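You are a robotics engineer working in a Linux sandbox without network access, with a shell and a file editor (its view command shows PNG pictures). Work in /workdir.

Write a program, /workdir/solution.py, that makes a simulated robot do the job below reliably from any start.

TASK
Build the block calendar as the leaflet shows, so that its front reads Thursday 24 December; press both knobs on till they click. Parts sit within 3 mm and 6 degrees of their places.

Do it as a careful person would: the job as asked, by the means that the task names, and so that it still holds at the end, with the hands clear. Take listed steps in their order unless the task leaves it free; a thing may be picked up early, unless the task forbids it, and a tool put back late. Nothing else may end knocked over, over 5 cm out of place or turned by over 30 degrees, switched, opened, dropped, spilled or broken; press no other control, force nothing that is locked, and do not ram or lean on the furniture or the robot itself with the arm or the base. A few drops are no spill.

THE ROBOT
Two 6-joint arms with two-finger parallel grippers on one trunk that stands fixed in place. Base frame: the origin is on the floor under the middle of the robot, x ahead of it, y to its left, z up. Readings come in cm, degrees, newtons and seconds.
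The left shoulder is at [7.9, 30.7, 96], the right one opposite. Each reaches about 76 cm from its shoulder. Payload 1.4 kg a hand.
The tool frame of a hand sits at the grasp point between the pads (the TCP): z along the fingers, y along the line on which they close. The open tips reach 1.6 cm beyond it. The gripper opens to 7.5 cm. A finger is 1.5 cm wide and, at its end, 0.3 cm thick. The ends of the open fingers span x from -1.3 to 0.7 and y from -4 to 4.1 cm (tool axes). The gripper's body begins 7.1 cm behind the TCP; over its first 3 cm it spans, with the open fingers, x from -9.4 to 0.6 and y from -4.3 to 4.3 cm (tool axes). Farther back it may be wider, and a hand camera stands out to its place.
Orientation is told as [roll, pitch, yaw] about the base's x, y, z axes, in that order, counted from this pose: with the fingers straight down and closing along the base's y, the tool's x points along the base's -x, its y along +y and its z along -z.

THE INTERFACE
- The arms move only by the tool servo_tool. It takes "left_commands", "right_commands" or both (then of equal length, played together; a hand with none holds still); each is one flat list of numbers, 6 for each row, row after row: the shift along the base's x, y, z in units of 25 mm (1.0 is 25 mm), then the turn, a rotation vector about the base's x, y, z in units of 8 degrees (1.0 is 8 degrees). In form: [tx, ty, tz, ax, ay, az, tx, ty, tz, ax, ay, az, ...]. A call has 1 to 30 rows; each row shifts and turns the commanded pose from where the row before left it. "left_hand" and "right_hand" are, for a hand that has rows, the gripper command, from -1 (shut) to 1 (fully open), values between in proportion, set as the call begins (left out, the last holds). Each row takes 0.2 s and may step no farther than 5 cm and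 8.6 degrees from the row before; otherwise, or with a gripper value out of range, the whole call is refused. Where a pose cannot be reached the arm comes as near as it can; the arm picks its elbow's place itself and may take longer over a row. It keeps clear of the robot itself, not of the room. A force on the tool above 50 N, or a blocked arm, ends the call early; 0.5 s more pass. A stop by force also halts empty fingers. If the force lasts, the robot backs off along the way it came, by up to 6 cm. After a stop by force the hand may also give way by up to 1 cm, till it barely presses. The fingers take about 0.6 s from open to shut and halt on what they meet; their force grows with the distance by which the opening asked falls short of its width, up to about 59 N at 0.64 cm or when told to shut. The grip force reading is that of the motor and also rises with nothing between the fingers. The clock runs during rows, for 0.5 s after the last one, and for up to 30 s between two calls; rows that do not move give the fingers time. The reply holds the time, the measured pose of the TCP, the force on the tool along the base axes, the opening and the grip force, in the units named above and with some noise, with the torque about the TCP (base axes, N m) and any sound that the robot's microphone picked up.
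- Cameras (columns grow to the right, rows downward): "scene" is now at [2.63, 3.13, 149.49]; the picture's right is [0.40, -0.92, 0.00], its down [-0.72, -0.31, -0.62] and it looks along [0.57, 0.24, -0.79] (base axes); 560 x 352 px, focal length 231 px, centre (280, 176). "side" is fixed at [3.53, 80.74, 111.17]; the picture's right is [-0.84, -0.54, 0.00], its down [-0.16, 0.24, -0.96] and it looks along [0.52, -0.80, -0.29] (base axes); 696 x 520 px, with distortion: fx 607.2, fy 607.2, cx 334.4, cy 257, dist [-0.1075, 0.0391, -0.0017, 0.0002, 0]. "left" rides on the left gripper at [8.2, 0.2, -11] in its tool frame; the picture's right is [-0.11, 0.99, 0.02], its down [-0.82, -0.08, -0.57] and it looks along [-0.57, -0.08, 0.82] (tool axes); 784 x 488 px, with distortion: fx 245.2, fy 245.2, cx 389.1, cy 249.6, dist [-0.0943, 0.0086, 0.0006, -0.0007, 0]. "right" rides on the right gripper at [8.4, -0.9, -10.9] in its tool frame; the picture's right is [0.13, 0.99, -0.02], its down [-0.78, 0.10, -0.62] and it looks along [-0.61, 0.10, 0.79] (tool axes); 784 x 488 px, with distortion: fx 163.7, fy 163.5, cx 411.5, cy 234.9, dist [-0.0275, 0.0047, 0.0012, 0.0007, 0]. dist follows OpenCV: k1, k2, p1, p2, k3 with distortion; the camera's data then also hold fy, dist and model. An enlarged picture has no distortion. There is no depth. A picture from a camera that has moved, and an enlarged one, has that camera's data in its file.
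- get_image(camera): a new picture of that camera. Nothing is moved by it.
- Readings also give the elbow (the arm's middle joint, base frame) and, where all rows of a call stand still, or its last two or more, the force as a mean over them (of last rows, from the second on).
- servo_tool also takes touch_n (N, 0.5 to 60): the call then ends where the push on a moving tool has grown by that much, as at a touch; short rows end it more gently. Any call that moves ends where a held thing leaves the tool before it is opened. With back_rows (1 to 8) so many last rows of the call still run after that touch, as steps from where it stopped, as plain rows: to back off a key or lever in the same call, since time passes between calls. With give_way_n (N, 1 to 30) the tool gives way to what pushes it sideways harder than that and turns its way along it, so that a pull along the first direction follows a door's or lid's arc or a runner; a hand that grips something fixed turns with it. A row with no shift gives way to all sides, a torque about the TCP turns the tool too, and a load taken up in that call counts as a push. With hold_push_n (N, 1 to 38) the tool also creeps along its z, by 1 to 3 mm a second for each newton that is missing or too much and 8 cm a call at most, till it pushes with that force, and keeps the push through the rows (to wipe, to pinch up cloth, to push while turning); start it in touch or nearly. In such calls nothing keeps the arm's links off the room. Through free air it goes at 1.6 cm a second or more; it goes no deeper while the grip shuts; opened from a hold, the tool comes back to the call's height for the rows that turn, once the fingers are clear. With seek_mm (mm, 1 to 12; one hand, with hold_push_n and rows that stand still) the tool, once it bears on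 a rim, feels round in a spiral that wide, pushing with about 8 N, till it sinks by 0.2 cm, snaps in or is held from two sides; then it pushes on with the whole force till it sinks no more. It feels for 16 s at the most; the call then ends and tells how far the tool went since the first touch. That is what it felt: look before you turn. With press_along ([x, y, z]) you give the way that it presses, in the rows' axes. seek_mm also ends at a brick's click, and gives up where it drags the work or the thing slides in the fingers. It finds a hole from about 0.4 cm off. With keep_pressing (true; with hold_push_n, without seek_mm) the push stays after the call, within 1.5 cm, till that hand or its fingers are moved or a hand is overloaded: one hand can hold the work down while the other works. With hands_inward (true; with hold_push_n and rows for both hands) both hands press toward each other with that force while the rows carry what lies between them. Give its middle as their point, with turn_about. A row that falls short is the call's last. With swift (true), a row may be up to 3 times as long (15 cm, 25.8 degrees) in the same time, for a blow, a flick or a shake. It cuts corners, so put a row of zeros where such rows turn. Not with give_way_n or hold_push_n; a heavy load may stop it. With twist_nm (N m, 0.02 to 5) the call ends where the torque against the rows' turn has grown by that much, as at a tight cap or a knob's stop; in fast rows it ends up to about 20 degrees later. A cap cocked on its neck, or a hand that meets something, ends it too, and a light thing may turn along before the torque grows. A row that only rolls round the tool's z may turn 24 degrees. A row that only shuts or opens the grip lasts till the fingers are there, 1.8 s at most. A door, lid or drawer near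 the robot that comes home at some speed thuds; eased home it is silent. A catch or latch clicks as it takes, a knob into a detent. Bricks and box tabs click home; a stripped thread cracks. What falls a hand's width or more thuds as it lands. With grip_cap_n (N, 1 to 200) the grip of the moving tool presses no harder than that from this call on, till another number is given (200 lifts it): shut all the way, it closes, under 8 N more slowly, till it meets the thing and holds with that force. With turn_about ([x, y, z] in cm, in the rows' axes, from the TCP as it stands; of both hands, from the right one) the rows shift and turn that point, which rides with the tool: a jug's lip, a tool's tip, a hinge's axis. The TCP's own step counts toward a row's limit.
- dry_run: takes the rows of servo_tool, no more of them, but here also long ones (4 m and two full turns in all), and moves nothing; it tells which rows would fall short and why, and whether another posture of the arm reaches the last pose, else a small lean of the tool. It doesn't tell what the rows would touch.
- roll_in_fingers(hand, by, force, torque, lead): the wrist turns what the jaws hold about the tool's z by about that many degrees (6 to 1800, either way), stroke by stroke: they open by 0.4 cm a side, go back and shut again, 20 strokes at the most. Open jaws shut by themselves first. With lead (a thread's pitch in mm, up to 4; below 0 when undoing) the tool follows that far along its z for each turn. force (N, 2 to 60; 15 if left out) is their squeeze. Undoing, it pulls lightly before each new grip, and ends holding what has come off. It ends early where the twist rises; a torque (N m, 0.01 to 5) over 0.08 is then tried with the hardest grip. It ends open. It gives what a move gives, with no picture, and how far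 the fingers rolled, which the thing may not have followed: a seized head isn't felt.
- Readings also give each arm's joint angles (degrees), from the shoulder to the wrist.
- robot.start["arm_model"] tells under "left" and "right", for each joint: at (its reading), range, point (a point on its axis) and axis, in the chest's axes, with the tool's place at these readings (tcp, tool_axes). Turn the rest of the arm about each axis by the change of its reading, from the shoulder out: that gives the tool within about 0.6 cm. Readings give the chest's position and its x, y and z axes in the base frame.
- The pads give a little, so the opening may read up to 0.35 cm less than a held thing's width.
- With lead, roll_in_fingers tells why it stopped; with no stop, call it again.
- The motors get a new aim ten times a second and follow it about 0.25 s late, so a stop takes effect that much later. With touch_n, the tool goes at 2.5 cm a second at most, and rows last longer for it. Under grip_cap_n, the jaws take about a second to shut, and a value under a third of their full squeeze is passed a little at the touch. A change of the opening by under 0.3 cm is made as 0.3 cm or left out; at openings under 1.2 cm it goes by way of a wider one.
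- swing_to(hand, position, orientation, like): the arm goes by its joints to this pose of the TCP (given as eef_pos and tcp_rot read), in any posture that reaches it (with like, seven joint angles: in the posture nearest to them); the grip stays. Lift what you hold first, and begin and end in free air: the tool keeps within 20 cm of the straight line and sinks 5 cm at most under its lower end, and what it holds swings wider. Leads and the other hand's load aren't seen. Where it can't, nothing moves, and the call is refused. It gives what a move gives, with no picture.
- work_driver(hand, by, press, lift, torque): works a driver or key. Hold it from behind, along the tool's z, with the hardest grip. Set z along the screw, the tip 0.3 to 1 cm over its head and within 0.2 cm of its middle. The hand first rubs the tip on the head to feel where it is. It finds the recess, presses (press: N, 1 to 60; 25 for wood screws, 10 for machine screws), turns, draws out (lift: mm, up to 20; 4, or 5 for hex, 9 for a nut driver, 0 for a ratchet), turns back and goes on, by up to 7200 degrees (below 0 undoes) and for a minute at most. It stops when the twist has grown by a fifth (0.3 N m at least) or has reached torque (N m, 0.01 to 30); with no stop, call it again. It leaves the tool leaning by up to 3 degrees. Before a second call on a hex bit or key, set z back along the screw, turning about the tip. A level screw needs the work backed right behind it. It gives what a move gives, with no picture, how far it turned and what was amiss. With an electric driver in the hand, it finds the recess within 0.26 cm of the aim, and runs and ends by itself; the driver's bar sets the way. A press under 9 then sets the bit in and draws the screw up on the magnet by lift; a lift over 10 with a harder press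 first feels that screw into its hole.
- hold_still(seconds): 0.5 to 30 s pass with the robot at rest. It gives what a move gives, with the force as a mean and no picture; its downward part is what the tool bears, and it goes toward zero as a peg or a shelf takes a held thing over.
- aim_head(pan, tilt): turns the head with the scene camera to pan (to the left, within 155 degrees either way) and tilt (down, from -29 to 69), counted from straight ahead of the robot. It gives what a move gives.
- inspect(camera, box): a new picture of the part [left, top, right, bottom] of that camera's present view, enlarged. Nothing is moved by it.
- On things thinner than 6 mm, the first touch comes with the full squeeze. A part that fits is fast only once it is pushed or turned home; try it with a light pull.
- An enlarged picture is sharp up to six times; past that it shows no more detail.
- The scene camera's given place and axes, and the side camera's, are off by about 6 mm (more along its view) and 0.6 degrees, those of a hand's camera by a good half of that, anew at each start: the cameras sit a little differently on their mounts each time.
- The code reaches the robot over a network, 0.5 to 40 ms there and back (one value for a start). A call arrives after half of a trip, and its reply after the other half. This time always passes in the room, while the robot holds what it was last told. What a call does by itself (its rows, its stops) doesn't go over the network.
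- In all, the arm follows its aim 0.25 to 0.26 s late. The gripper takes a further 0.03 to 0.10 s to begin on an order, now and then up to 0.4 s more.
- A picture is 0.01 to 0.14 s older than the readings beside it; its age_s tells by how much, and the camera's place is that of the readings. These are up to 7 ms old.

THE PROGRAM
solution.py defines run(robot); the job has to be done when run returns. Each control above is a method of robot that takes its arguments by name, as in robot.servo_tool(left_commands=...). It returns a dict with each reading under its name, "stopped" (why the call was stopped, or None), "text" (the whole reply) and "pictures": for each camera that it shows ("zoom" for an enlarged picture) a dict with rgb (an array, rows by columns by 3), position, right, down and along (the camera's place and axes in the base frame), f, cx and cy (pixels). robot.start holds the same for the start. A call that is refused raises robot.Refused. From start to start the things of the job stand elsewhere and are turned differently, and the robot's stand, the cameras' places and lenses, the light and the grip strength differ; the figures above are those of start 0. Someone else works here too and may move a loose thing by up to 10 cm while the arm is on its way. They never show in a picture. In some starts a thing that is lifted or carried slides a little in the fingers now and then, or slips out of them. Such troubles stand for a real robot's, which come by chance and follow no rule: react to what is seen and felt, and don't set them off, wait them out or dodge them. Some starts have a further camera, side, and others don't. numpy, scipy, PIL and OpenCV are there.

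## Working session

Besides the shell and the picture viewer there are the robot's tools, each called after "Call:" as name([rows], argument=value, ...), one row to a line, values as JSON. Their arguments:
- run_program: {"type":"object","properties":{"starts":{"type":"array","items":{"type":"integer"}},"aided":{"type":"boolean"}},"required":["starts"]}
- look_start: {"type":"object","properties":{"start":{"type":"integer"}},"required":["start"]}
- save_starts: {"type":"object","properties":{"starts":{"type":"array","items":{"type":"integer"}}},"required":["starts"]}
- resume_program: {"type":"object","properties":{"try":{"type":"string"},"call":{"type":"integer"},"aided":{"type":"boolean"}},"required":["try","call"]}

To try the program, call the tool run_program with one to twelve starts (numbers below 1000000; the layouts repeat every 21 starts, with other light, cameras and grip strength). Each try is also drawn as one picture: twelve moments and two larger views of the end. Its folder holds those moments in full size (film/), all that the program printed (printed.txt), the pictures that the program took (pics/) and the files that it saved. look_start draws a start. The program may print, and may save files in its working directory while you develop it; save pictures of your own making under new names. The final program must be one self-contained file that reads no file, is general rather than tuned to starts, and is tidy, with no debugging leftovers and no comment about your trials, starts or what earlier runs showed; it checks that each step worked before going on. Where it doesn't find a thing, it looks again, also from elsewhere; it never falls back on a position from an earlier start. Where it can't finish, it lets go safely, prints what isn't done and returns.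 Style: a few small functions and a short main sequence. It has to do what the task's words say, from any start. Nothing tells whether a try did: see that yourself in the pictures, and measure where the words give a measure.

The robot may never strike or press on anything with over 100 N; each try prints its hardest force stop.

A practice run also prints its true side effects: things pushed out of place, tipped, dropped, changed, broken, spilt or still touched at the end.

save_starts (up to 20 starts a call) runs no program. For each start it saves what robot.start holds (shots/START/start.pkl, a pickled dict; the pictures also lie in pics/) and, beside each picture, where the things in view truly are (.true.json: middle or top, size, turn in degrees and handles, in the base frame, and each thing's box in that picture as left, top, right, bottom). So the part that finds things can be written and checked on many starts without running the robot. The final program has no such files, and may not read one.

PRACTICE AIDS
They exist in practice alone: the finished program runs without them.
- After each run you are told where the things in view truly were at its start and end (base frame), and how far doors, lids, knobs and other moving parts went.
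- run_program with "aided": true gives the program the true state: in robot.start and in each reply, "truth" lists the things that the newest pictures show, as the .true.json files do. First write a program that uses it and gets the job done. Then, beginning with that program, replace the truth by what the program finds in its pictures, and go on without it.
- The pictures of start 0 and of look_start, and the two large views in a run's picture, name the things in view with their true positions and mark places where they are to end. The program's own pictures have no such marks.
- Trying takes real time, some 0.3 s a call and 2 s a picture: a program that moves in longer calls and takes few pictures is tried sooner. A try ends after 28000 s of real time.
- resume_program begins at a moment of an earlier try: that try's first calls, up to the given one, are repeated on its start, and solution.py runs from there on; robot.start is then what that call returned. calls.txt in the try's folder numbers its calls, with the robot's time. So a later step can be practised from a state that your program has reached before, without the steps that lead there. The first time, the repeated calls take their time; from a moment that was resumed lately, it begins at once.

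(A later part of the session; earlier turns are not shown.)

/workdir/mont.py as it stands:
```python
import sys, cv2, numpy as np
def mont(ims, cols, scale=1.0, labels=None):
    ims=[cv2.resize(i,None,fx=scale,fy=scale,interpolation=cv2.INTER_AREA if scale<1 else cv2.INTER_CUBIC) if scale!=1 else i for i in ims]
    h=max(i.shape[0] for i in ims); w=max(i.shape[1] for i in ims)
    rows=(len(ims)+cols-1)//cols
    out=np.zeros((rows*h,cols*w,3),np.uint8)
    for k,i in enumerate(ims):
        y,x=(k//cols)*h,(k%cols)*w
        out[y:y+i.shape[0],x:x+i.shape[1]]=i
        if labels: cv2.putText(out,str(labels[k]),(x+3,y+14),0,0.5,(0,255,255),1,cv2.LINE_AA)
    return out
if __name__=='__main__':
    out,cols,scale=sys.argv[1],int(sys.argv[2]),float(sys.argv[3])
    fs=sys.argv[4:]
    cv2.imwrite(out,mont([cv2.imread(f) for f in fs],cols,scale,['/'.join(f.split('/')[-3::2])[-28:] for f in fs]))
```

Call:
run_program(starts=[1,3,6,12,16,19])

```text
start 1: the program ran to its end; ended at 885 s after 880 calls; force stops 0; side effects: none; picture: runs/028_start1/film.png
truly, at the start (base frame, cm): 
truly, at the end (base frame, cm): calendar plinth middle [31.5, 19.4, 75.2], turned -45.0 degrees; red number cube middle [30.9, 22.1, 78.5], turned -46.0 degrees; green number cube middle [34.1, 18.8, 78.5], turned -46.0 degrees; weekday bar middle [29.3, 17.4, 75.3], turned -45.0 degrees; month bar middle [32.5, 20.5, 83.6], turned -45.0 degrees; side post middle [36.6, 16.3, 79.3], turned -45.0 degrees; side post middle [28.4, 24.5, 79.3], turned -45.0 degrees; top rail middle [32.5, 20.5, 82.0], turned -45.0 degrees; red knob middle [28.4, 24.5, 83.6], turned -82.0 degrees; red knob middle [36.6, 16.3, 83.6], turned -30.0 degrees
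1x the green cube does not lie as it did | 1x the left arm does not reach | 1x The calendar reads Thursday 24 December. | 1x real time 866

start 3: the program ran to its end; ended at 251 s after 290 calls; force stops 0; side effects: cal tens is still touched; picture: runs/028_start3/film.png
truly, at the start (base frame, cm): calendar plinth middle [49.6, 18.3, 75.2], turned 126.0 degrees; red number cube middle [67.5, 19.6, 75.9], turned -53.0 degrees; green number cube middle [43.6, 3.9, 75.9], turned 103.0 degrees; weekday bar middle [46.0, -12.8, 74.9], turned 63.0 degrees; month bar middle [39.2, 32.8, 74.9], turned -63.0 degrees; side post middle [51.0, 32.2, 77.7], turned 74.0 degrees; side post middle [46.5, 45.2, 77.7], turned 16.0 degrees; top rail middle [70.7, -12.7, 74.6], turned 131.0 degrees; red knob middle [61.3, 17.1, 74.7], turned 98.0 degrees; paperback middle [32.7, 47.3, 82.8], turned -127.0 degrees; post holder middle [55.1, 44.0, 74.9], turned -51.0 degrees
truly, at the end (base frame, cm): calendar plinth middle [33.4, 3.5, 75.2], turned 120.0 degrees; red number cube middle [59.6, 22.5, 75.9], turned -51.0 degrees; green number cube middle [43.6, 3.9, 75.9], turned 103.0 degrees; weekday bar middle [46.0, -12.8, 74.9], turned 63.0 degrees; month bar middle [39.2, 32.8, 74.9], turned -63.0 degrees; side post middle [34.9, -1.6, 78.8], turned -60.0 degrees; side post middle [29.7, 7.2, 78.8], turned 120.0 degrees; top rail middle [70.7, -12.7, 74.6], turned 131.0 degrees; red knob middle [61.3, 17.1, 74.7], turned 98.0 degrees; spray bottle middle [64.9, 4.6, 87.4], turned 142.0 degrees; leaflet middle [82.2, 29.6, 87.6], turned -71.0 degrees; post holder middle [55.1, 44.0, 74.9], turned -51.0 degrees; paperback middle [32.7, 47.3, 82.8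], turned -127.0 degrees
16x row 1 steps farther than a row can; nothing moved | 1x Not done: red cube, green cube, weekday bar, rail, knob, knob, month b | 1x real time 253

start 6: the program ran to its end; ended at 921 s after 900 calls; force stops 0; side effects: none; picture: runs/028_start6/film.png
truly, at the start (base frame, cm): calendar plinth middle [40.8, 22.6, 74.7], turned -70.0 degrees; red number cube middle [48.4, -22.5, 75.4], turned -114.0 degrees; green number cube middle [45.4, 6.6, 75.4], turned 39.0 degrees; weekday bar middle [49.0, -32.1, 74.4], turned -109.0 degrees; month bar middle [67.1, 13.0, 74.4], turned -85.0 degrees; side post middle [63.7, 23.2, 77.2], turned 161.0 degrees; side post middle [61.3, -12.1, 77.2], turned -41.0 degrees; top rail middle [37.0, -16.3, 74.2], turned 45.0 degrees; red knob middle [51.9, -12.2, 74.3], turned -116.0 degrees; red knob middle [38.3, -2.4, 74.3], turned 87.0 degrees; post holder middle [59.9, 6.6, 74.4], turned -84.0 degrees
truly, at the end (base frame, cm): calendar plinth middle [33.0, 7.8, 74.7], turned -45.0 degrees; red number cube middle [32.5, 10.2, 77.6], turned -45.0 degrees; green number cube middle [35.4, 7.3, 77.6], turned -46.0 degrees; weekday bar middle [31.2, 6.0, 74.8], turned -45.0 degrees; month bar middle [33.9, 8.6, 82.0], turned -45.0 degrees; side post middle [37.5, 5.1, 78.3], turned 135.0 degrees; side post middle [30.3, 12.3, 78.3], turned -45.0 degrees; top rail middle [33.9, 8.8, 80.6], turned -45.0 degrees; red knob middle [37.5, 5.1, 82.0], turned -22.0 degrees; red knob middle [30.3, 12.3, 82.0], turned 75.0 degrees
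1x The calendar reads Thursday 24 December. | 1x real time 854

start 12: the program ran to its end; ended at 1362 s after 1315 calls; force stops 0; side effects: none; picture: runs/028_start12/film.png
truly, at the start (base frame, cm): calendar plinth middle [51.1, -2.6, 75.6], turned 133.0 degrees; red number cube middle [52.8, 8.9, 76.4], turned -84.0 degrees; green number cube middle [42.8, -21.5, 76.4], turned -1.0 degrees; weekday bar middle [49.5, -26.8, 75.3], turned 102.0 degrees; month bar middle [55.0, 24.1, 75.3], turned -97.0 degrees; side post middle [67.1, 24.2, 78.2], turned -92.0 degrees; side post middle [42.9, 15.0, 78.2], turned 129.0 degrees; top rail middle [60.7, -34.4, 75.1], turned 34.0 degrees; red knob middle [46.6, -37.7, 75.2], turned 5.0 degrees; red knob middle [66.3, -3.4, 75.2], turned -29.0 degrees; paperback middle [46.7, 44.6, 83.3], turned 166.0 degrees; spray bottle middle [67.2, 43.8, 87.8], turned 76.0 degrees
truly, at the end (base frame, cm): calendar plinth middle [35.2, -5.1, 75.6], turned -134.0 degrees; red number cube middle [37.7, -4.5, 78.7], turned -134.0 degrees; green number cube middle [34.8, -7.6, 78.7], turned -134.0 degrees; weekday bar middle [33.3, -3.3, 75.7], turned -134.0 degrees; month bar middle [36.3, -6.0, 83.3], turned -134.0 degrees; side post middle [39.9, -2.3, 79.4], turned -134.0 degrees; side post middle [32.5, -9.9, 79.4], turned 46.0 degrees; top rail middle [36.2, -6.0, 81.9], turned 46.0 degrees; red knob middle [39.9, -2.2, 83.4], turned -35.0 degrees; red knob middle [32.5, -9.9, 83.4], turned -86.0 degrees
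1x the fingers missed the plinth | 1x the red cube does not lie as it did | 2x the knob does not lie as it did | 2x the fingers missed the knob | 1x the knob is nowhere to be seen | 1x Not done: month bar. | 1x real time 1251

start 16: the program ran to its end; ended at 1066 s after 1088 calls; force stops 1, the hardest at 56 N; side effects: none; picture: runs/028_start16/film.png
truly, at the start (base frame, cm): calendar plinth middle [45.1, -8.0, 75.2], turned -109.0 degrees; red number cube middle [50.0, 4.8, 76.0], turned -107.0 degrees; green number cube middle [49.0, -23.6, 76.0], turned -11.0 degrees; weekday bar middle [48.9, -41.2, 74.9], turned -64.0 degrees; month bar middle [48.6, 15.7, 74.9], turned 47.0 degrees; side post middle [61.7, 21.3, 77.9], turned 62.0 degrees; side post middle [69.1, -13.3, 77.9], turned -128.0 degrees; top rail middle [60.5, -23.4, 74.6], turned -99.0 degrees; red knob middle [67.0, 0.6, 74.7], turned -131.0 degrees; red knob middle [58.7, -34.7, 74.7], turned 25.0 degrees; post holder middle [59.7, 6.0, 74.9], turned -65.0 degrees
truly, at the end (base frame, cm): calendar plinth middle [34.1, -3.6, 75.2], turned -135.0 degrees; red number cube middle [36.7, -3.0, 78.4], turned -135.0 degrees; green number cube middle [33.6, -6.2, 78.4], turned -134.0 degrees; weekday bar middle [32.3, -1.6, 75.5], turned -135.0 degrees; month bar middle [35.2, -4.7, 83.2], turned -135.0 degrees; side post middle [39.0, -0.7, 79.2], turned 45.0 degrees; side post middle [31.2, -8.6, 79.2], turned -135.0 degrees; top rail middle [35.2, -4.7, 81.7], turned -135.0 degrees; red knob middle [31.2, -8.6, 83.3], turned 113.0 degrees; red knob middle [39.0, -0.7, 83.3], turned 150.0 degrees
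1x stopped in row 5 (right hand): the force on the tool passed its limit  | 1x stopped in row 6 (right hand): the held thing left the tool; the comma | 1x the rail does not lie as it did | 1x The calendar reads Thursday 24 December. | 1x real time 1056

start 19: the program ran to its end; ended at 867 s after 838 calls; force stops 0; side effects: none; picture: runs/028_start19/film.png
truly, at the start (base frame, cm): calendar plinth middle [62.1, 2.9, 74.6], turned -167.0 degrees; red number cube middle [51.9, -14.2, 75.4], turned -84.0 degrees; green number cube middle [47.9, 1.7, 75.4], turned 39.0 degrees; weekday bar middle [41.4, -0.6, 74.4], turned -90.0 degrees; month bar middle [61.9, -32.3, 74.4], turned -72.0 degrees; side post middle [54.4, 17.6, 77.1], turned -28.0 degrees; side post middle [43.1, 35.1, 77.1], turned 84.0 degrees; top rail middle [68.0, -11.3, 74.1], turned -72.0 degrees; red knob middle [35.1, -19.1, 74.2], turned -155.0 degrees; red knob middle [42.6, -13.9, 74.2], turned -91.0 degrees; spray bottle middle [42.2, -38.4, 86.9], turned 178.0 degrees; post holder middle [59.1, 25.9, 74.4], turned -47.0 degrees
truly, at the end (base frame, cm): calendar plinth middle [32.5, 2.6, 74.6], turned -76.0 degrees; red number cube middle [33.3, 5.0, 77.5], turned -76.0 degrees; green number cube middle [34.3, 1.1, 77.5], turned -76.0 degrees; weekday bar middle [30.1, 1.9, 74.9], turned -76.0 degrees; month bar middle [33.7, 3.1, 81.9], turned -76.0 degrees; side post middle [32.6, 7.8, 78.2], turned -77.0 degrees; side post middle [35.0, -1.9, 78.2], turned -77.0 degrees; top rail middle [33.8, 2.9, 80.5], turned -76.0 degrees; red knob middle [32.6, 7.8, 82.0], turned -75.0 degrees; red knob middle [35.0, -1.9, 82.0], turned -31.0 degrees
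1x the red cube does not lie as it did | 1x The calendar reads Thursday 24 December. | 1x real time 824
```

```bash
cd /workdir; for s in 16 19; do echo == $s; grep -v '^      v' runs/028_start$s/log.txt | grep -B4 'in place.*weekday' | grep -v 'post\|cube' | cut -c1-120; done; grep -B7 -A2 'passed its limit' runs/028_start16/log.txt | cut -c1-170 | head -9; grep -h 'in place.*weekday' runs/02[56]*/log.txt runs/028_start{1,6,12}/log.txt | cut -c30-90 | paste - -; tail -3 runs/028_start12/log.txt
```

```text
== 16
    offset 0.33 [-0.25 -0.2  -0.89]
    offset 0.07 [ 0.03  0.04 -0.02]
   lower 0.17 in 5 calls [0.21 0.18]
   in hand [ 0.1 -0.   1.8] low 0.74
   in place? True weekday bar [-0.13  0.    0.19] [-0.1  2.6  0. ]
--
   in place? True weekday bar [-0.16  0.04  0.1 ] [0.1 2.7 0.1]
== 19
    offset 0.25 [ 0.12 -0.22 -0.91]
    offset 0.04 [-0.03 -0.03 -0.01]
   lower 0.22 in 4 calls [ 0.14 -0.24]
   in hand [0.1  0.   1.69] low 0.68
   in place? True weekday bar [ 0.14 -0.06  0.19] [ 0.9 -2.4 -0.1]
--
   in place? True weekday bar [ 0.22 -0.    0.06] [ 0.3 -2.9 -0.1]
> plan_plinth [] 1.4s at [44.91 -7.49 75.79] up [-0.  0.  1.] right q [ 30.  54.  72.  48.  85. -41.] tilt 8.0 to [33.4 -3.4] up [0. 0. 1.] yaw -135.0 tilt 8.0
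> pick ['plinth'] call 48 t=40
      v52 r month bar   True m0.85 sh0.67 chi1 [-0.72  0.45  0.67] [-1.  -1.3 -0.8]
      v52 r red cube    True m0.94 sh1.00 chi1 [ 0.17 -0.1  -0.23] [-0.7 -1.3  0.1]
      v53 r plinth      True m0.89 sh1.00 chi1 [ 0.03 -0.05 -0.13] [-0.1 -0.4 -0.1]
      v55 r plinth      True m0.91 sh0.94 chi3 [-0.15 -0.05 -0.14] [-0.1 -0.6  0.1]
      v59 r plinth      True m0.90 sh0.92 chi0 [-0.03 -0.01 -0.04] [-0.  -0.1  0. ]
  !! 63 servo_tool stopped in row 5 (right hand): the force on the tool passed its limit at 56 N (the readings are from after the stop); the commanded pose is now the mea
Setback: stopped in row 5 (right hand): the force on the tool passed its limit at 56 N (the readings are from after the stop); the commanded pose is now the measured one
 [-0.12 -0.06  0.04] [0.1 0.5 0.1]	 [-0.06 -0.01 -0.1 ] [ 0.9 -0.   0. ]
 [ 0.03 -0.08  0.  ] [ 0.2 -0.4 -0. ]	 [-0.02 -0.01 -0.12] [0.2 0.  0. ]
 [-0.04 -0.03 -0.  ] [-0.4  0.2  0.1]	 [-0.07  0.01 -0.09] [ 0.4  0.3 -0. ]
 [-0.03 -0.02 -0.05] [ 0.8 -0.6 -0.2]	 [-0.    0.   -0.13] [ 0.5 -0.3 -0. ]
 [ 0.   -0.01  0.01] [ 0.3 -0.1 -0. ]	 [ 0.03  0.   -0.01] [1.7 0.7 0.2]
 [ 0.04 -0.05  0.02] [-0.6 -0.2 -0.2]	 [ 0.08  0.03 -0.11] [ 0.5 -0.2 -0. ]
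 [ 0.03 -0.05  0.  ] [ 0.1 -0.6 -0.1]	 [-0.01  0.   -0.12] [ 0.8 -0.2 -0.1]
 [-0.05 -0.02 -0.02] [-0.1  0.6  0.2]	 [-0.08 -0.   -0.12] [ 0.3 -0.1 -0.1]
 [ 0.1  -0.04 -0.02] [ 0.5 -0.4 -0. ]	 [ 0.08  0.   -0.1 ] [ 0.7 -0.3  0.1]
 [ 0.12 -0.04  0.  ] [0.3 0.5 0.1]	 [ 0.08 -0.02 -0.11] [0.8 0.2 0. ]
   in place? False month bar [-0.01  0.09  0.29] [ 1.7 -1.6 -0.3]
Not done: month bar.
real time 1251
```

```bash
cd /workdir && awk '$1>=56 && $1<=72' runs/028_start16/moves.txt | cut -c1-130; sed -n '/passed its limit/,+14p' runs/028_start16/log.txt | tail -13 | cut -c1-150; for s in 16 19; do c=$(grep -A3 "lower 0.\(17\|22\) in [45] calls .*0\.\(18\|24\)" runs/028_start$s/log.txt | grep -o ' v[0-9]*' | head -1 | tr -d ' v'); echo $s $c; awk -v c=$c '$1>=c-13 && $1<=c-3' runs/028_start$s/moves.txt | cut -c1-130; done
```

```text
56 r 2 p [46.16 -8.06 77.27] F [-1.8  0.1  1.3] lead [-0.1  1.1  0.6 -0.5  0.5 -0.1] w 6.98
57 r 1 p [45.76 -8.1  76.7 ] F [-5.  -2.6  0.5] lead [ 0.1  0.6 -0.1 -0.1  0.3  0.4] w 6.98
58 r 1 p [45.92 -8.17 76.89] F [-2.7 -1.3 -0.4] lead [-0.1 -0.7 -0.5  0.2  0.3  0.2] w 6.98
60 r 1 p [45.85 -8.04 76.91] F [2.4 0.1 0.1] lead [-0.1 -0.6 -0.2 -0.2  0.3 -0.2] w 6.98
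61 r 1 p [45.89 -8.14 76.89] F [-1.8 -0.1  0.2] lead [-0.1 -0.3 -0.4  0.2  0.3 -0. ] w 6.98
62 r 2 p [45.87 -8.06 76.91] F [-2.4 -1.   0.4] lead [-0.1  0.  -0.   0.1  0.1  0. ] w 5.4
63 r 8 p [46.17 -7.89 78.83] F [-0.2  0.6  0.7] lead [-0.1 -2.7 -3.2  6.2 -0.2  0. ] w 5.47
66 r 5 p [46.19 -7.92 82.36] F [-2.2 -1.3 -2.3] lead [ 0.1 -1.9 -1.1  0.5 -0.   0.1] w 5.4
67 r 14 p [ 36.09 -29.61  82.42] F [1.  0.1 1.6] lead [-0.4  1.7  0.1 -0.6  0.2  0.1] w 5.4
71 r 5 p [ 35.22 -29.59  76.61] F [-0.2 -0.2  1.2] lead [-0.1 -1.4  0.9 -0.8  0.8  0.4] w 5.4
72 r 2 p [ 35.85 -29.67  77.59] F [ 3.2  0.1 -1.8] lead [ 0.1 -0.7  0.6 -0.5  0.3  0.1] w 5.4
> free_hands [] call 63 t=54
> put_down ['right'] call 66 t=56
      v68 r rail        True m0.82 sh0.60 chi3 [-0.96 -0.32 -2.55] [-2.1 -2.3  0.4]
      v68 r weekday bar True m0.84 sh0.71 chi1 [ 0.72 -0.5  -0.77] [ 0.1 -1.5  1.1]
      v69 r plinth      False m0.17 sh0.87 chi13 [0.01 0.49 0.12] [-0.  -0.9  0.7]
      v70 r plinth      False m0.27 sh0.43 chi15 [-0.05  1.25  0.79] [-10.3  -0.2  -1.8]
      v70 r plinth      False m0.40 sh0.51 chi15 [0.03 1.7  0.66] [ 8.7 -0.3  3.6]
      v70 r plinth      False m0.37 sh0.56 chi18 [-0.11  2.37  1.06] [-7.  -0.7  1.8]
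   lower -1.08 in 6 calls [ 0.06 -0.05]
   in hand [0.16 1.44 1.52] low -1.07
      v82 r plinth      False m0.08 sh0.96 chi14 [-0.21  0.85  0.71] [-0.6 -0.4  0.3]
    recognise r plinth 1 NOT FOUND
> survey [] call 83 t=69
16 624
613 r 2 p [31.1  -0.92 78.1 ] F [0.7 0.7 1. ] lead [ 0.2  0.7  0.6 -0.2 -0.4  0.2] w 1.94
614 r 1 p [30.97 -1.   78.16] F [ 1.4  1.7 -0.3] lead [ 0.1 -0.3  0.2  0.4 -0.2 -0.2] w 1.94
616 r 1 p [31.01 -1.   77.89] F [-2.3 -2.1  1.5] lead [ 0.1  1.1 -0.  -0.4 -0.1 -0.3] w 1.94
617 r 1 p [31.12 -0.83 77.7 ] F [-0.8 -3.4  2.1] lead [ 0.1  1.3 -0.3  0.1 -0.1  0.1] w 1.94
618 r 1 p [31.08 -0.86 77.73] F [-2.4 -3.   2.4] lead [ 0.1  1.2 -0.  -0.1  0.  -0.1] w 1.94
619 r 1 p [31.12 -0.8  77.7 ] F [ 0.  -0.4  4.1] lead [-0.2  1.5  0.8 -0.9 -0.6 -0. ] w 1.94
620 r 1 p [31.19 -0.81 77.82] F [1.3 1.9 1. ] lead [ 0.1  0.1  0.1 -0.2 -0.1 -0.1] w 1.94
621 r 2 p [31.14 -0.85 77.81] F [-2.1 -2.6  1. ] lead [-0.  -0.1  0.1 -0.2  0.  -0. ] w 2.45
19 413
402 l 2 p [29.53  1.7  77.19] F [-0.3  2.3  1.6] lead [ 0.2  0.8 -0.4 -0.2  0.5  0.4] w 1.76
403 l 1 p [29.39  2.02 77.28] F [ 0.1  0.9 -1.6] lead [ 0.1 -0.2  0.3 -0.2  0.4  0.2] w 1.76
404 l 1 p [29.45  1.83 77.22] F [-1.3  1.6 -0.3] lead [ 0.2 -0.   0.4 -0.6  0.3  0.2] w 1.76
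406 l 1 p [29.58  1.61 76.88] F [-0.5  2.6  3.4] lead [0.1 1.  0.3 0.1 0.2 0.2] w 1.76
407 l 1 p [29.61  1.65 76.87] F [-1.1  1.3  3.8] lead [-0.   1.4  0.2  0.  -0.3 -0.1] w 1.76
408 l 1 p [29.59  1.61 76.86] F [-0.7  1.1  5.3] lead [ 0.   1.7  0.4 -0.8 -0.3  0.1] w 1.76
409 l 1 p [29.59  1.59 76.91] F [-1.1  2.2  1.4] lead [-0.   0.   0.1 -0.1 -0.  -0. ] w 1.76
410 l 2 p [29.63  1.58 76.91] F [0.3 0.2 0.1] lead [-0.   0.1 -0.2  0.4 -0.1 -0. ] w 2.27
```

```bash
cd /workdir && rm -f tmp/*.png && python3 mont.py tmp/a.png 3 0.55 runs/028_start16/v0059.jpg runs/028_start16/v0069.jpg runs/028_start16/v0082.jpg; grep -h 'left the tool' -B3 runs/028_start16/log.txt | cut -c1-150 | head -4; awk '$1>=72 && $1<=82' runs/028_start16/moves.txt | cut -c1-130
```

```text
      v282 r post        True m0.91 sh1.00 chi0 [-0.02  0.05  0.01] [-0.2  0.  -0.1]
      v285 r post        True m0.92 sh1.00 chi1 [-0.02 -0.1  -0.11] [0.1 0.1 0.1]
      v287 r post        True m0.89 sh1.00 chi0 [0.01 0.01 0.06] [-0.2  0.1 -0.1]
  !! 290 servo_tool stopped in row 6 (right hand): the held thing left the tool; the commanded pose is now the measured one ['stops so far: 1, the har
72 r 2 p [ 35.85 -29.67  77.59] F [ 3.2  0.1 -1.8] lead [ 0.1 -0.7  0.6 -0.5  0.3  0.1] w 5.4
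73 r 1 p [ 35.8  -29.58  77.23] F [ 0.1 -1.1  1.3] lead [-0.1  0.8  0.6 -0.6 -0.3  0. ] w 5.4
74 r 1 p [ 35.86 -29.71  76.73] F [-0.7  0.2  0.9] lead [-0.1  0.4  0.8 -0.5 -0.1 -0.1] w 5.4
75 r 1 p [ 35.85 -29.66  76.44] F [-0.2  0.7  1.7] lead [ 0.2  0.9  0.7 -0.7  0.   0.3] w 5.4
76 r 1 p [ 35.78 -29.69  76.06] F [0.9 0.  2. ] lead [ 0.1  0.8  0.5 -0.5  0.   0.3] w 5.4
77 r 1 p [ 35.77 -29.65  75.63] F [0.9 0.  0.9] lead [ 0.1  0.9  0.2 -0.1 -0.   0.2] w 5.4
78 r 1 p [ 35.82 -29.69  75.68] F [ 0.7  1.4 -2. ] lead [ 0.1  0.1  0.  -0.   0.   0.2] w 5.4
79 r 2 p [ 35.81 -29.69  75.66] F [ 1.3  0.4 -1.3] lead [-0.  -0.  -0.   0.1 -0.  -0. ] w 6.8
80 r 5 p [ 35.64 -29.73  77.61] F [ 0.1  0.  -2. ] lead [ 0.1 -0.9 -0.4  0.7  0.   0.1] w 6.8
81 r 4 p [ 35.76 -29.69  81.23] F [ 0.7 -0.2 -1.4] lead [-0.  -0.7 -0.3  0.3 -0.  -0. ] w 6.8
```

View /workdir/tmp/a.png

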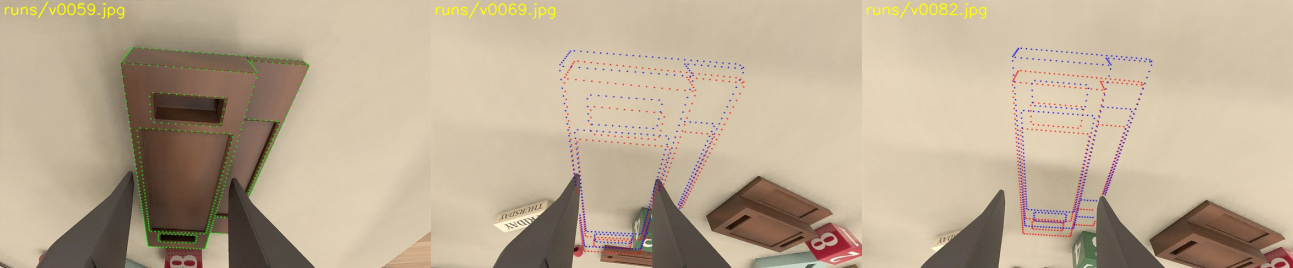

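```bash
cd /workdir && grep -m1 -B9 'row 1 steps' runs/028_start3/log.txt | grep -v '^      v' | cut -c1-150; tail -22 runs/028_start3/moves.txt | head -7 | cut -c1-130; echo; grep -B5 'Setback' runs/028_start12/log.txt | cut -c1-125; grep -B4 'not reach' runs/028_start1/log.txt | cut -c1-170
```

```text
> plan_part ['red cube'] -> None
> drag ['red cube'] call 244 t=218
   drag [67.89 19.23] left by [-9.4   3.42] tool z [ 0.81 -0.22 -0.54] y [-0.53  0.14 -0.84]
   lower 2.37 in 7 calls [ 0.48 -0.  ]
Setback: row 1 steps farther than a row can; nothing moved
254 l 1 p [70.01 18.01 78.56] F [0.2 0.8 0.3] lead [ 0.1  1.  -0.2 -0.3  0.2 -0.2] w 0.0
255 l 1 p [70.09 18.19 78.54] F [ 2.  -0.6  1. ] lead [-0.1  1.1  0.4  0.2 -0.5 -0.1] w 0.0
256 l 1 p [70.03 17.98 78.48] F [-3.5 -0.1  2.9] lead [ 0.   1.4 -0.1  1.  -0.2 -0.3] w 0.0
257 l 2 p [70.28 18.11 78.42] F [-5.9 -0.2  3.1] lead [-0.1  1.2 -0.   0.9 -0.  -0.2] w 0.0
258 l 1 p [70.29 18.11 78.5 ] F [-5.4  1.3  1.9] lead [ 0.   0.1 -0.   0.1  0.  -0. ] w 0.0
259 l 28 p [62.1  21.08 78.18] F [ 4.  -1.4  1.1] lead [-0.6  0.7  1.6  6.1 -0.  -1.4] w 0.0
260 l 5 p [62.1  21.08 78.18] F [ 4.  -1.4  1.1] lead [-0.1 -9.   2.3  6.8 -0.1 -0. ] w 0.0

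      v48 r plinth      False m0.60 sh0.99 chi230 [2.03 0.54 0.61] [-0.6  5.2 -3. ]
      v49 r plinth      True m0.74 sh0.99 chi6 [-0.3   0.74 -0.45] [ 0.3 -8.7  6.9]
    recognise r plinth 1 [52.35 -3.21 75.32] up [-0.  0.  1.]
      v51 r plinth      True m0.69 sh0.94 chi5 [ 0.22  0.02 -0.19] [-0.6 -0.1 -0.2]
      v53 r plinth      True m0.72 sh0.93 chi20 [ 0.31 -0.12 -0.28] [-0.4  0.2 -0.4]
Setback: the fingers missed the plinth
--
> pick ['red cube'] call 311 t=273
      v315 l plinth      True m0.85 sh0.72 chi2 [ 0.46 -0.03  0.13] [-0.1 -0.   0.4]
      v315 l post holder True m0.84 sh1.00 chi1 [ 0.08 -0.11  0.18] [ 0.2 -0.1 -0.3]
      v316 l red cube    False m0.11 sh1.00 chi116 [-1.1  -0.15 -0.18] [ 0.   1.5 -1.3]
    recognise l red cube 1 NOT FOUND
Setback: the red cube does not lie as it did
--
      v749 r knob        True m0.79 sh1.00 chi1 [-0.17  0.38 -0.14] [4.  0.7 0.3]
> plan_part ['knob'] 0.6s at [ 43.27 -22.95  75.39] up [-0.03  0.01  1.  ] right q [  9.  39. 102.  30.  90.  10.] tilt 8.0 h
> pick ['knob'] call 749 t=685
      v752 r knob        False m0.59 sh1.00 chi1 [0.11 0.17 0.14] [-0.2 -0.6 -0.5]
    recognise r knob 1 NOT FOUND
Setback: the knob does not lie as it did
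--
> plan_part ['knob'] 0.5s at [ 43.1  -22.65  75.38] up [-0.01  0.01  1.  ] right q [ 10.  39. 102.  31.  91.  10.] tilt 8.0 h
> pick ['knob'] call 846 t=791
      v849 r knob        True m0.62 sh1.00 chi1 [-0.07 -0.17 -0.21] [ 0.4 -0.6 -0.6]
      v851 r knob        True m0.70 sh1.00 chi1 [-0.13 -0.05 -0.04] [ 0.  -0.5 -0.1]
      v853 r knob        True m0.63 sh1.00 chi0 [ 0.   -0.07 -0.07] [-0.2 -0.1 -0.1]
Setback: the fingers missed the knob
--
> pick ['knob'] call 984 t=930
      v987 r post holder True m0.87 sh1.00 chi2 [0.1  0.06 0.15] [-0.5 -0.4  0. ]
      v988 r knob        True m0.64 sh1.00 chi12 [-0.33 -0.09 -0.19] [ 0.  -0.3 -0.2]
      v990 r knob        True m0.67 sh1.00 chi3 [-0.23 -0.07  0.1 ] [0.  1.3 0.2]
      v992 r knob        True m0.59 sh1.00 chi0 [ 0.02 -0.05 -0.07] [ 0.1  0.4 -0.1]
Setback: the fingers missed the knob
--
> peer [] call 1048 t=990
      v1052 l month bar   True m0.93 sh1.00 chi1 [ 0.32 -0.08 -0.2 ] [-0.1  0.1  0.2]
    recognise l knob 0 NOT FOUND
> peer [] call 1053 t=999
    recognise r knob 0 NOT FOUND
Setback: the knob is nowhere to be seen
--
    recognise r knob 1 [65.77 -2.99 75.18] up [ 1.    0.   -0.01]
> plan_part ['knob'] 1.7s at [65.77 -2.99 75.18] up [ 1.    0.   -0.01] left q [29. 84. 25. 25. 89. -1.] tilt 46.0 to [31.8  
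> pick ['knob'] call 1085 t=1031
      v1091 l knob        False m0.72 sh1.00 chi18 [1.   0.45 0.87] [1.6 1.1 0.2]
    recognise l knob 1 NOT FOUND
Setback: the knob does not lie as it did
> put_down ['left'] call 805 t=794
      v808 l month bar   True m0.89 sh0.60 chi1 [ 0.03  0.01 -0.08] [ 0.4  0.6 -0.5]
   lower -0.07 in 6 calls [ 0.2  -0.22]
   in hand [-2.53 -0.02  2.97] low 0.08
Setback: the left arm does not reach
```

```bash
cd /workdir && rm -f tmp/*.png && R=runs/028_start12; python3 mont.py tmp/a.png 3 0.6 $R/v0048.jpg $R/v0053.jpg $R/v0752.jpg $R/v0853.jpg $R/v0992.jpg $R/v1091.jpg; sed -n '/pick ..plinth/,+4p' $R/log.txt | head -5 | cut -c1-130; sed -n '/call 10[0-4][0-9] /,/nowhere/p' $R/log.txt | grep -v '^      v.* s .*True' | cut -c1-130 | head -20
```

```text
> pick ['plinth'] call 43 t=30
      v47 r weekday bar True m0.81 sh0.72 chi4 [-2.   -2.6  -0.26] [ 2.6 -0.5 -0.1]
      v47 r green cube  False m0.38 sh0.97 chi6 [-0.71  0.13  0.78] [-0.5  3.8 -2.1]
      v48 r plinth      False m0.60 sh0.99 chi230 [2.03 0.54 0.61] [-0.6  5.2 -3. ]
      v49 r plinth      True m0.74 sh0.99 chi6 [-0.3   0.74 -0.45] [ 0.3 -8.7  6.9]
> peer [] call 1021 t=954
      v1025 r post holder True m0.86 sh0.59 chi1 [0.24 0.19 0.01] [-0.2  0.2  0.4]
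    recognise r knob 1 NOT FOUND
> peer [] call 1026 t=961
    recognise r knob 2 NOT FOUND
> peer [] call 1031 t=966
    recognise l knob 4 NOT FOUND
> peer [] call 1040 t=979
    recognise r knob 4 NOT FOUND
> peer [] call 1048 t=990
      v1052 l month bar   True m0.93 sh1.00 chi1 [ 0.32 -0.08 -0.2 ] [-0.1  0.1  0.2]
    recognise l knob 0 NOT FOUND
> peer [] call 1053 t=999
    recognise r knob 0 NOT FOUND
Setback: the knob is nowhere to be seen
```

View /workdir/tmp/a.png

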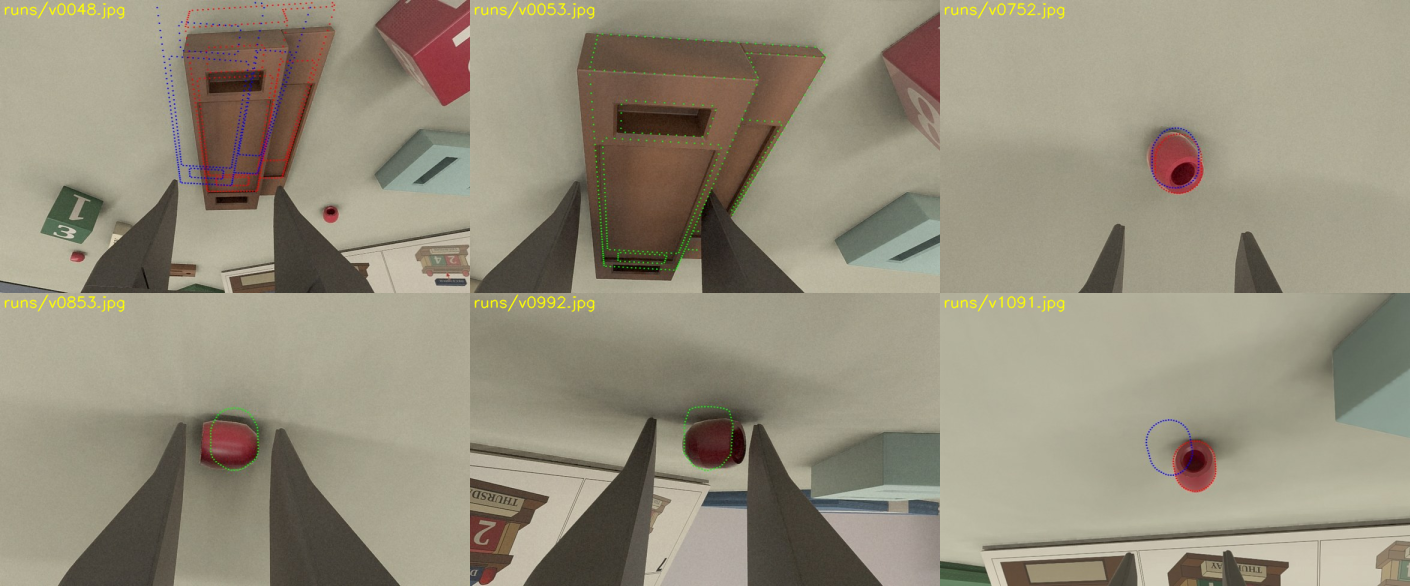

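```bash
cd /workdir && wc -l src/*.py && cat src/a_geom.py src/b_kin.py src/g_arm.py
```

```text
   69 src/a_geom.py
   54 src/b_kin.py
  118 src/c_shapes.py
  181 src/d_parts.py
  160 src/e_fit.py
   94 src/f_state.py
  173 src/g_arm.py
  226 src/h_bench.py
  170 src/i_survey.py
  237 src/j_plan.py
  185 src/k_act.py
  115 src/l_main.py
 1782 total
import collections
import contextlib
import dataclasses
import functools
import itertools

import cv2
import numpy as np
from scipy import ndimage
from scipy.linalg import block_diag
from scipy.spatial import ConvexHull, KDTree
from scipy.spatial.transform import Rotation

X, Y, Z = np.eye(3)
rad = np.radians


# ---------------------------------------------------------------- poses (4 x 4, in cm and radians)

def pose(shift=(0, 0, 0), turn=(0, 0, 0)):
    """Poses from shifts and rotation vectors; both may be stacks."""
    shift, turn = np.broadcast_arrays(np.asarray(shift, float), np.asarray(turn, float))
    out = np.zeros(shift.shape[:-1] + (4, 4))
    out[..., :3, :3] = Rotation.from_rotvec(turn.reshape(-1, 3).copy()).as_matrix().reshape(shift.shape + (3,))
    out[..., :3, 3] = shift
    out[..., 3, 3] = 1
    return out


inv = np.linalg.inv


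def apply(T, points):
    return points @ np.swapaxes(T[..., :3, :3], -1, -2) + T[..., None, :3, 3]


def gap(a, b):
    """Shift and rotation vector, in the outer axes, that take pose a to pose b."""
    turn = Rotation.from_matrix(b[..., :3, :3] @ np.swapaxes(a[..., :3, :3], -1, -2)).as_rotvec()
    return np.concatenate([b[..., :3, 3] - a[..., :3, 3], turn], -1)


def moved(T, step):
    """The inverse of gap: pose T, shifted and turned about its own origin."""
    step = np.asarray(step, float)
    out = pose(turn=step[..., 3:]) @ T
    out[..., :3, 3] = T[..., :3, 3] + step[..., :3]
    return out


def above(T, height):
    return pose(np.multiply.outer(height, Z)) @ T


def norm(v):
    return np.linalg.norm(v, axis=-1)


def unit(v):
    return v / np.maximum(norm(v), 1e-9)[..., None]


def dot(a, b):
    return (a * b).sum(-1)


def angle(a, b, axis):
    """Signed angle from a to b about the axis."""
    return np.arctan2(dot(np.cross(a, b), axis), dot(a, b) - dot(a, axis) * dot(b, axis))
# ---------------------------------------------------------------- kinematics

JOINTS = [0, 1, 3, 4, 5, 6]


class Chain:
    """One arm: a turntable, three parallel hinges and a two-axis wrist."""

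    def __init__(self, model, chest):
        self.rest = rad(model["at"])[JOINTS]
        self.limits = rad(model["range"])[JOINTS]
        self.points = np.array(model["point"])[JOINTS] + chest
        self.axes = unit(np.array(model["axis"])[JOINTS])
        turn = Rotation.from_matrix(np.transpose(model["tool_axes"])).as_rotvec()
        self.tool = pose(np.add(model["tcp"], chest), turn)
        self.wrist = self.points[4] + self.axes[4] * dot(self.points[5] - self.points[4], self.axes[4])
        self.out = np.cross(self.axes[1], Z)

    def links(self, q):
        """How each link has moved from the rest posture."""
        T, links = np.eye(4), []
        for j, (point, axis) in enumerate(zip(self.points, self.axes)):
            T = T @ pose(point, (q - self.rest)[..., j, None] * axis) @ pose(-point)
            links.append(T)
        return links

    def forward(self, q):
        return self.links(q)[-1] @ self.tool

    def inverse(self, T, zeros=np.zeros(6)):
        """Joint readings for tool poses, and the least room to a joint's end (below 0: out of reach)."""
        base, shoulder, elbow, hinge = self.points[:4]
        across = self.axes[1]
        change = T @ inv(self.tool)
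        R = change[..., :3, :3]
        wrist = R @ self.wrist + change[..., :3, 3] - base
        swing = angle(self.out, wrist, self.axes[0])
        back = pose(turn=-swing[..., None] * self.axes[0])[..., :3, :3]
        R, wrist = back @ R, (back @ wrist[..., None])[..., 0] + base
        pitch = angle(self.axes[5], R @ self.axes[5], across)
        tilt = pose(turn=pitch[..., None] * across)[..., :3, :3]
        span = wrist + tilt @ (hinge - self.wrist) - shoulder
        upper, fore, length = norm(elbow - shoulder), norm(hinge - elbow), norm(span)
        bend = np.arccos(np.clip((length ** 2 - upper ** 2 - fore ** 2) / (2 * upper * fore), -1, 1))
        lift = angle(elbow - shoulder, span, across) - np.arctan2(fore * np.sin(bend), upper + fore * np.cos(bend))
        fold = bend - angle(elbow - shoulder, hinge - elbow, across)
        R = np.swapaxes(tilt, -1, -2) @ R
        yaw = angle(self.axes[5], R @ self.axes[5], self.axes[4])
        roll = angle(self.axes[4] @ R, self.axes[4], self.axes[5])
        q = self.rest - zeros + np.stack([swing, lift, fold, pitch - lift - fold, yaw, roll], -1)
        middle = self.limits.mean(1)
        q = (q - middle + np.pi) % (2 * np.pi) - np.pi + middle
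        room = np.minimum(q - self.limits[:, 0], self.limits[:, 1] - q).min(-1)
        return q, np.minimum(room, bend - zeros[2] - rad(14))
# ---------------------------------------------------------------- an arm

PARKED = rad([-80, -30, 95, 75, 90, 0])
PLAY = rad([0.15, 0.12, 0.15, 0.35, 0.35, 0.3])
FRICTION = rad([0.27, 0.8, 0.48, 0.45, 0.45, 0.37])
STIFFNESS = np.repeat([7000, 1350], 3)      # N cm to the radian
TOUCH = 3.0                                 # an upward force, in N, that friction does not feign


def friction(turns):
    """How far each joint trails its aim after turning by so much."""
    return FRICTION * np.tanh(turns / rad(0.15))


class Arm:
    """Moves one arm, and knows its hand's true pose from the readings and the believed errors."""

    def __init__(self, robot, belief, name):
        self.robot, self.belief, self.name = robot, belief, name
        self.chain = Chain(robot.start["arm_model"][name], robot.start["chest position"])
        self.zeros = belief.add(rad([0.6, 0.7, 1.2, 2, 1.5, 2.5]))
        self.play = belief.add(PLAY)
        self.sag = belief.add(rad([1, 0.5, 0.4, 0.4]))
        self.stand = belief.add(scatter((0.9, 0.6, 0.3), (0.4, 1, 0.3)))
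        self.bracket = belief.add(scatter(0.45, 0.35))
        self.q, self.held, self.snaps = self.chain.rest, None, 0
        self.note(robot.start)
        self.lens = robot.start["pictures"][name]
        self.mount = inv(self.read) @ camera_pose(self.lens)
        self.aim = self.q

    def note(self, reply):
        """Takes in the readings. The joints' play is forgotten as they travel."""
        turn = Rotation.from_euler("xyz", reply[f"{self.name}_tcp_rot"], degrees=True).as_rotvec()
        self.read = pose(reply[f"{self.name}_eef_pos"], turn) @ pose(turn=np.pi * Y)
        self.opening = reply[f"{self.name}_grip_width"]
        self.force = np.array(reply.get(f"{self.name}_mean force", reply[f"{self.name}_ft_force"]))
        before, self.q = self.q, self.chain.inverse(self.read)[0]
        kept = np.exp(-norm(self.q - before) / rad(40))
        self.belief.rewrite(self.play, kept * np.eye(len(self.belief.x))[self.play], kept * self.belief.x[self.play])
        self.belief.loosen(self.play, PLAY * np.sqrt(1 - kept ** 2))

    def place(self, x, q=None):
        q = self.q if q is None else q
        links = self.chain.links(q)
        overhang = np.cross(Z, (links[-1] @ self.chain.tool)[:3, 2])
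        load = np.array([overhang @ links[j][:3, :3] @ self.chain.axes[j] for j in (3, 4)])
        q = q + x[..., self.zeros] + x[..., self.play]
        q[..., 3:5] += x[..., self.sag][..., :2] * load + x[..., self.sag][..., 2:] * np.tanh(6 * load)
        return self.footing(x) @ self.chain.forward(q)

    def footing(self, x):
        foot = pose(self.chain.points[0])
        return moved(foot, x[..., self.stand]) @ inv(foot)

    @property
    def pose(self):
        return self.place(self.belief.x)

    def camera(self, x):
        return self.place(x) @ moved(self.mount, x[..., self.bracket])

    def solve(self, T):
        """Rough joint readings for many poses of the hand, and the room that the joints have left."""
        return self.chain.inverse(inv(self.footing(self.belief.x)) @ T, self.belief.x[self.zeros])

    def joints(self, T):
        """The joint readings at which the hand truly has this pose."""
        aim = T
        for _ in range(4):
            q, room = self.solve(aim)
            aim = moved(aim, gap(self.place(self.belief.x, q), T))
        if room < 0:
            raise Trouble(f"the {self.name} arm does not reach")
        return q

    def send(self, aims, **options):
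        """Commands these joint angles, one for each row."""
        poses = self.chain.forward(np.vstack([self.aim, aims]))
        rows = gap(poses[:-1], poses[1:]) / np.repeat([2.5, rad(8)], 3)
        for first in range(0, len(rows), 30):
            options[f"{self.name}_commands"] = rows[first:first + 30].ravel().tolist()
            reply = self.robot.servo_tool(**options)
            self.note(reply)
            self.snaps += "snap" in reply["text"] or "click" in reply["text"]
            if reply["stopped"] or "out of reach" in reply["text"]:
                self.aim = self.q
                raise Trouble(reply["stopped"] or f"the {self.name} arm does not reach")
        self.aim = aims[-1]

    def follow(self, postures, push=0.0):
        """Goes through the postures, with each joint's aim ahead of them by what its friction takes."""
        path = np.vstack([self.q, postures])
        earlier = path[np.maximum(np.arange(len(postures)) - 3, 0)]
        self.send(path[1:] + friction(path[1:] - earlier) + push * self.give())
        return self.q - earlier[-1]

    def give(self):
        """How far each joint's aim has to be ahead for the hand to bear down with 1 N."""
        levers = gap(self.chain.forward(self.q + 1e-4 * np.eye(6)), self.chain.forward(self.q))[:, 2] / 1e-4
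        return levers / STIFFNESS

    def retune(self, turned):
        """After a move in free air, each joint that turned trails its aim by just its friction."""
        trust = np.clip(np.abs(turned) / rad(1.3), 0.15, 1)
        lead = trust * friction(turned) + (1 - trust) * (self.aim - self.q)
        self.aim = self.q + np.clip(lead, -1.2 * FRICTION, 1.2 * FRICTION)

    def grip(self, opening):
        self.send([self.q] * 2, **{f"{self.name}_hand": float(np.clip(opening / 3.75 - 1, -1, 1))})

    def sweep(self, postures):
        """Goes through the postures by even turns of the joints."""
        path = []
        for a, b in zip([self.q, *postures], postures):
            poses = self.chain.forward(np.linspace(a, b, 21))
            steps = gap(poses[:-1], poses[1:])
            count = int(20 * max(norm(steps[:, :3]).max() / 3, norm(steps[:, 3:]).max() / rad(6))) + 1
            path += list(np.linspace(a, b, count + 1)[1:])
        self.retune(self.follow(path))

    def line(self, T, pace=1.0, push=0.0):
        """Goes straight to the pose, by at most so many cm a row and bearing down with so many N."""
        step = gap(self.read, self.chain.forward(self.joints(T)))
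        count = int(max(norm(step[:3]) / pace, norm(step[3:]) / rad(5))) + 1
        path = moved(self.read, np.outer(np.arange(1, count + 1) / count, step))
        return self.follow(self.chain.inverse(path)[0], push)

    def glide(self, T, within=0.4, pace=1.0):
        """Goes straight to the pose and corrects itself till it is near enough, or has come down on something."""
        for _ in range(7):
            turned = self.line(T, pace)
            miss = gap(self.pose, T)
            if self.force[2] > 1.5 * TOUCH and miss[2] < 0:
                self.send([self.q])
                break
            self.retune(turned)
            if norm(miss * (1, 1, 0.6, 3, 3, 3)) < within:
                break
        if norm(miss[:3]) > within + 0.6:
            raise Trouble(f"something is in the {self.name} hand's way")

    def lower(self, T):
        """Sinks toward the pose till the hand bears on something. Gives how far above the pose that is."""
        stalls, height = 0, self.pose[2, 3] - T[2, 3]
        while stalls < (2 if self.force[2] > TOUCH else 4) and height > -0.8:
            turned = self.line(above(T, height - 0.4 - 0.2 * stalls))
            sunk = height - (self.pose[2, 3] - T[2, 3])
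            stalls, height = stalls + 1 if sunk < 0.12 else 0, height - sunk
            if not stalls and self.force[2] < TOUCH:
                self.retune(turned)
        self.send([self.q])
        return height

    def press(self, done):
        """Pushes straight down, harder and harder up to 40 N, till that has done its work."""
        start, give = self.q, self.give()
        for push in range(4, 58, 3):
            if done() or self.force[2] > 38:
                break
            self.send([start + push * give] * 3)
        self.send(np.linspace(self.aim, start, 6))

    def balls(self, q, opening):
        """Middles and radii of balls over the hand and the forearm, with more to spare away from the fingertips."""
        links, points = self.chain.links(q), self.chain.points
        middles, radii = hand_balls(opening)
        radii = radii + 0.06 * norm(middles - (0, 0, 1.6) - middles * Y)
        forearm = apply(links[2], np.linspace(points[2], points[3], 5))
        return (np.concatenate([apply(links[-1] @ self.chain.tool, middles), forearm], -2),
                np.append(radii, np.full(5, 6.5)))
```

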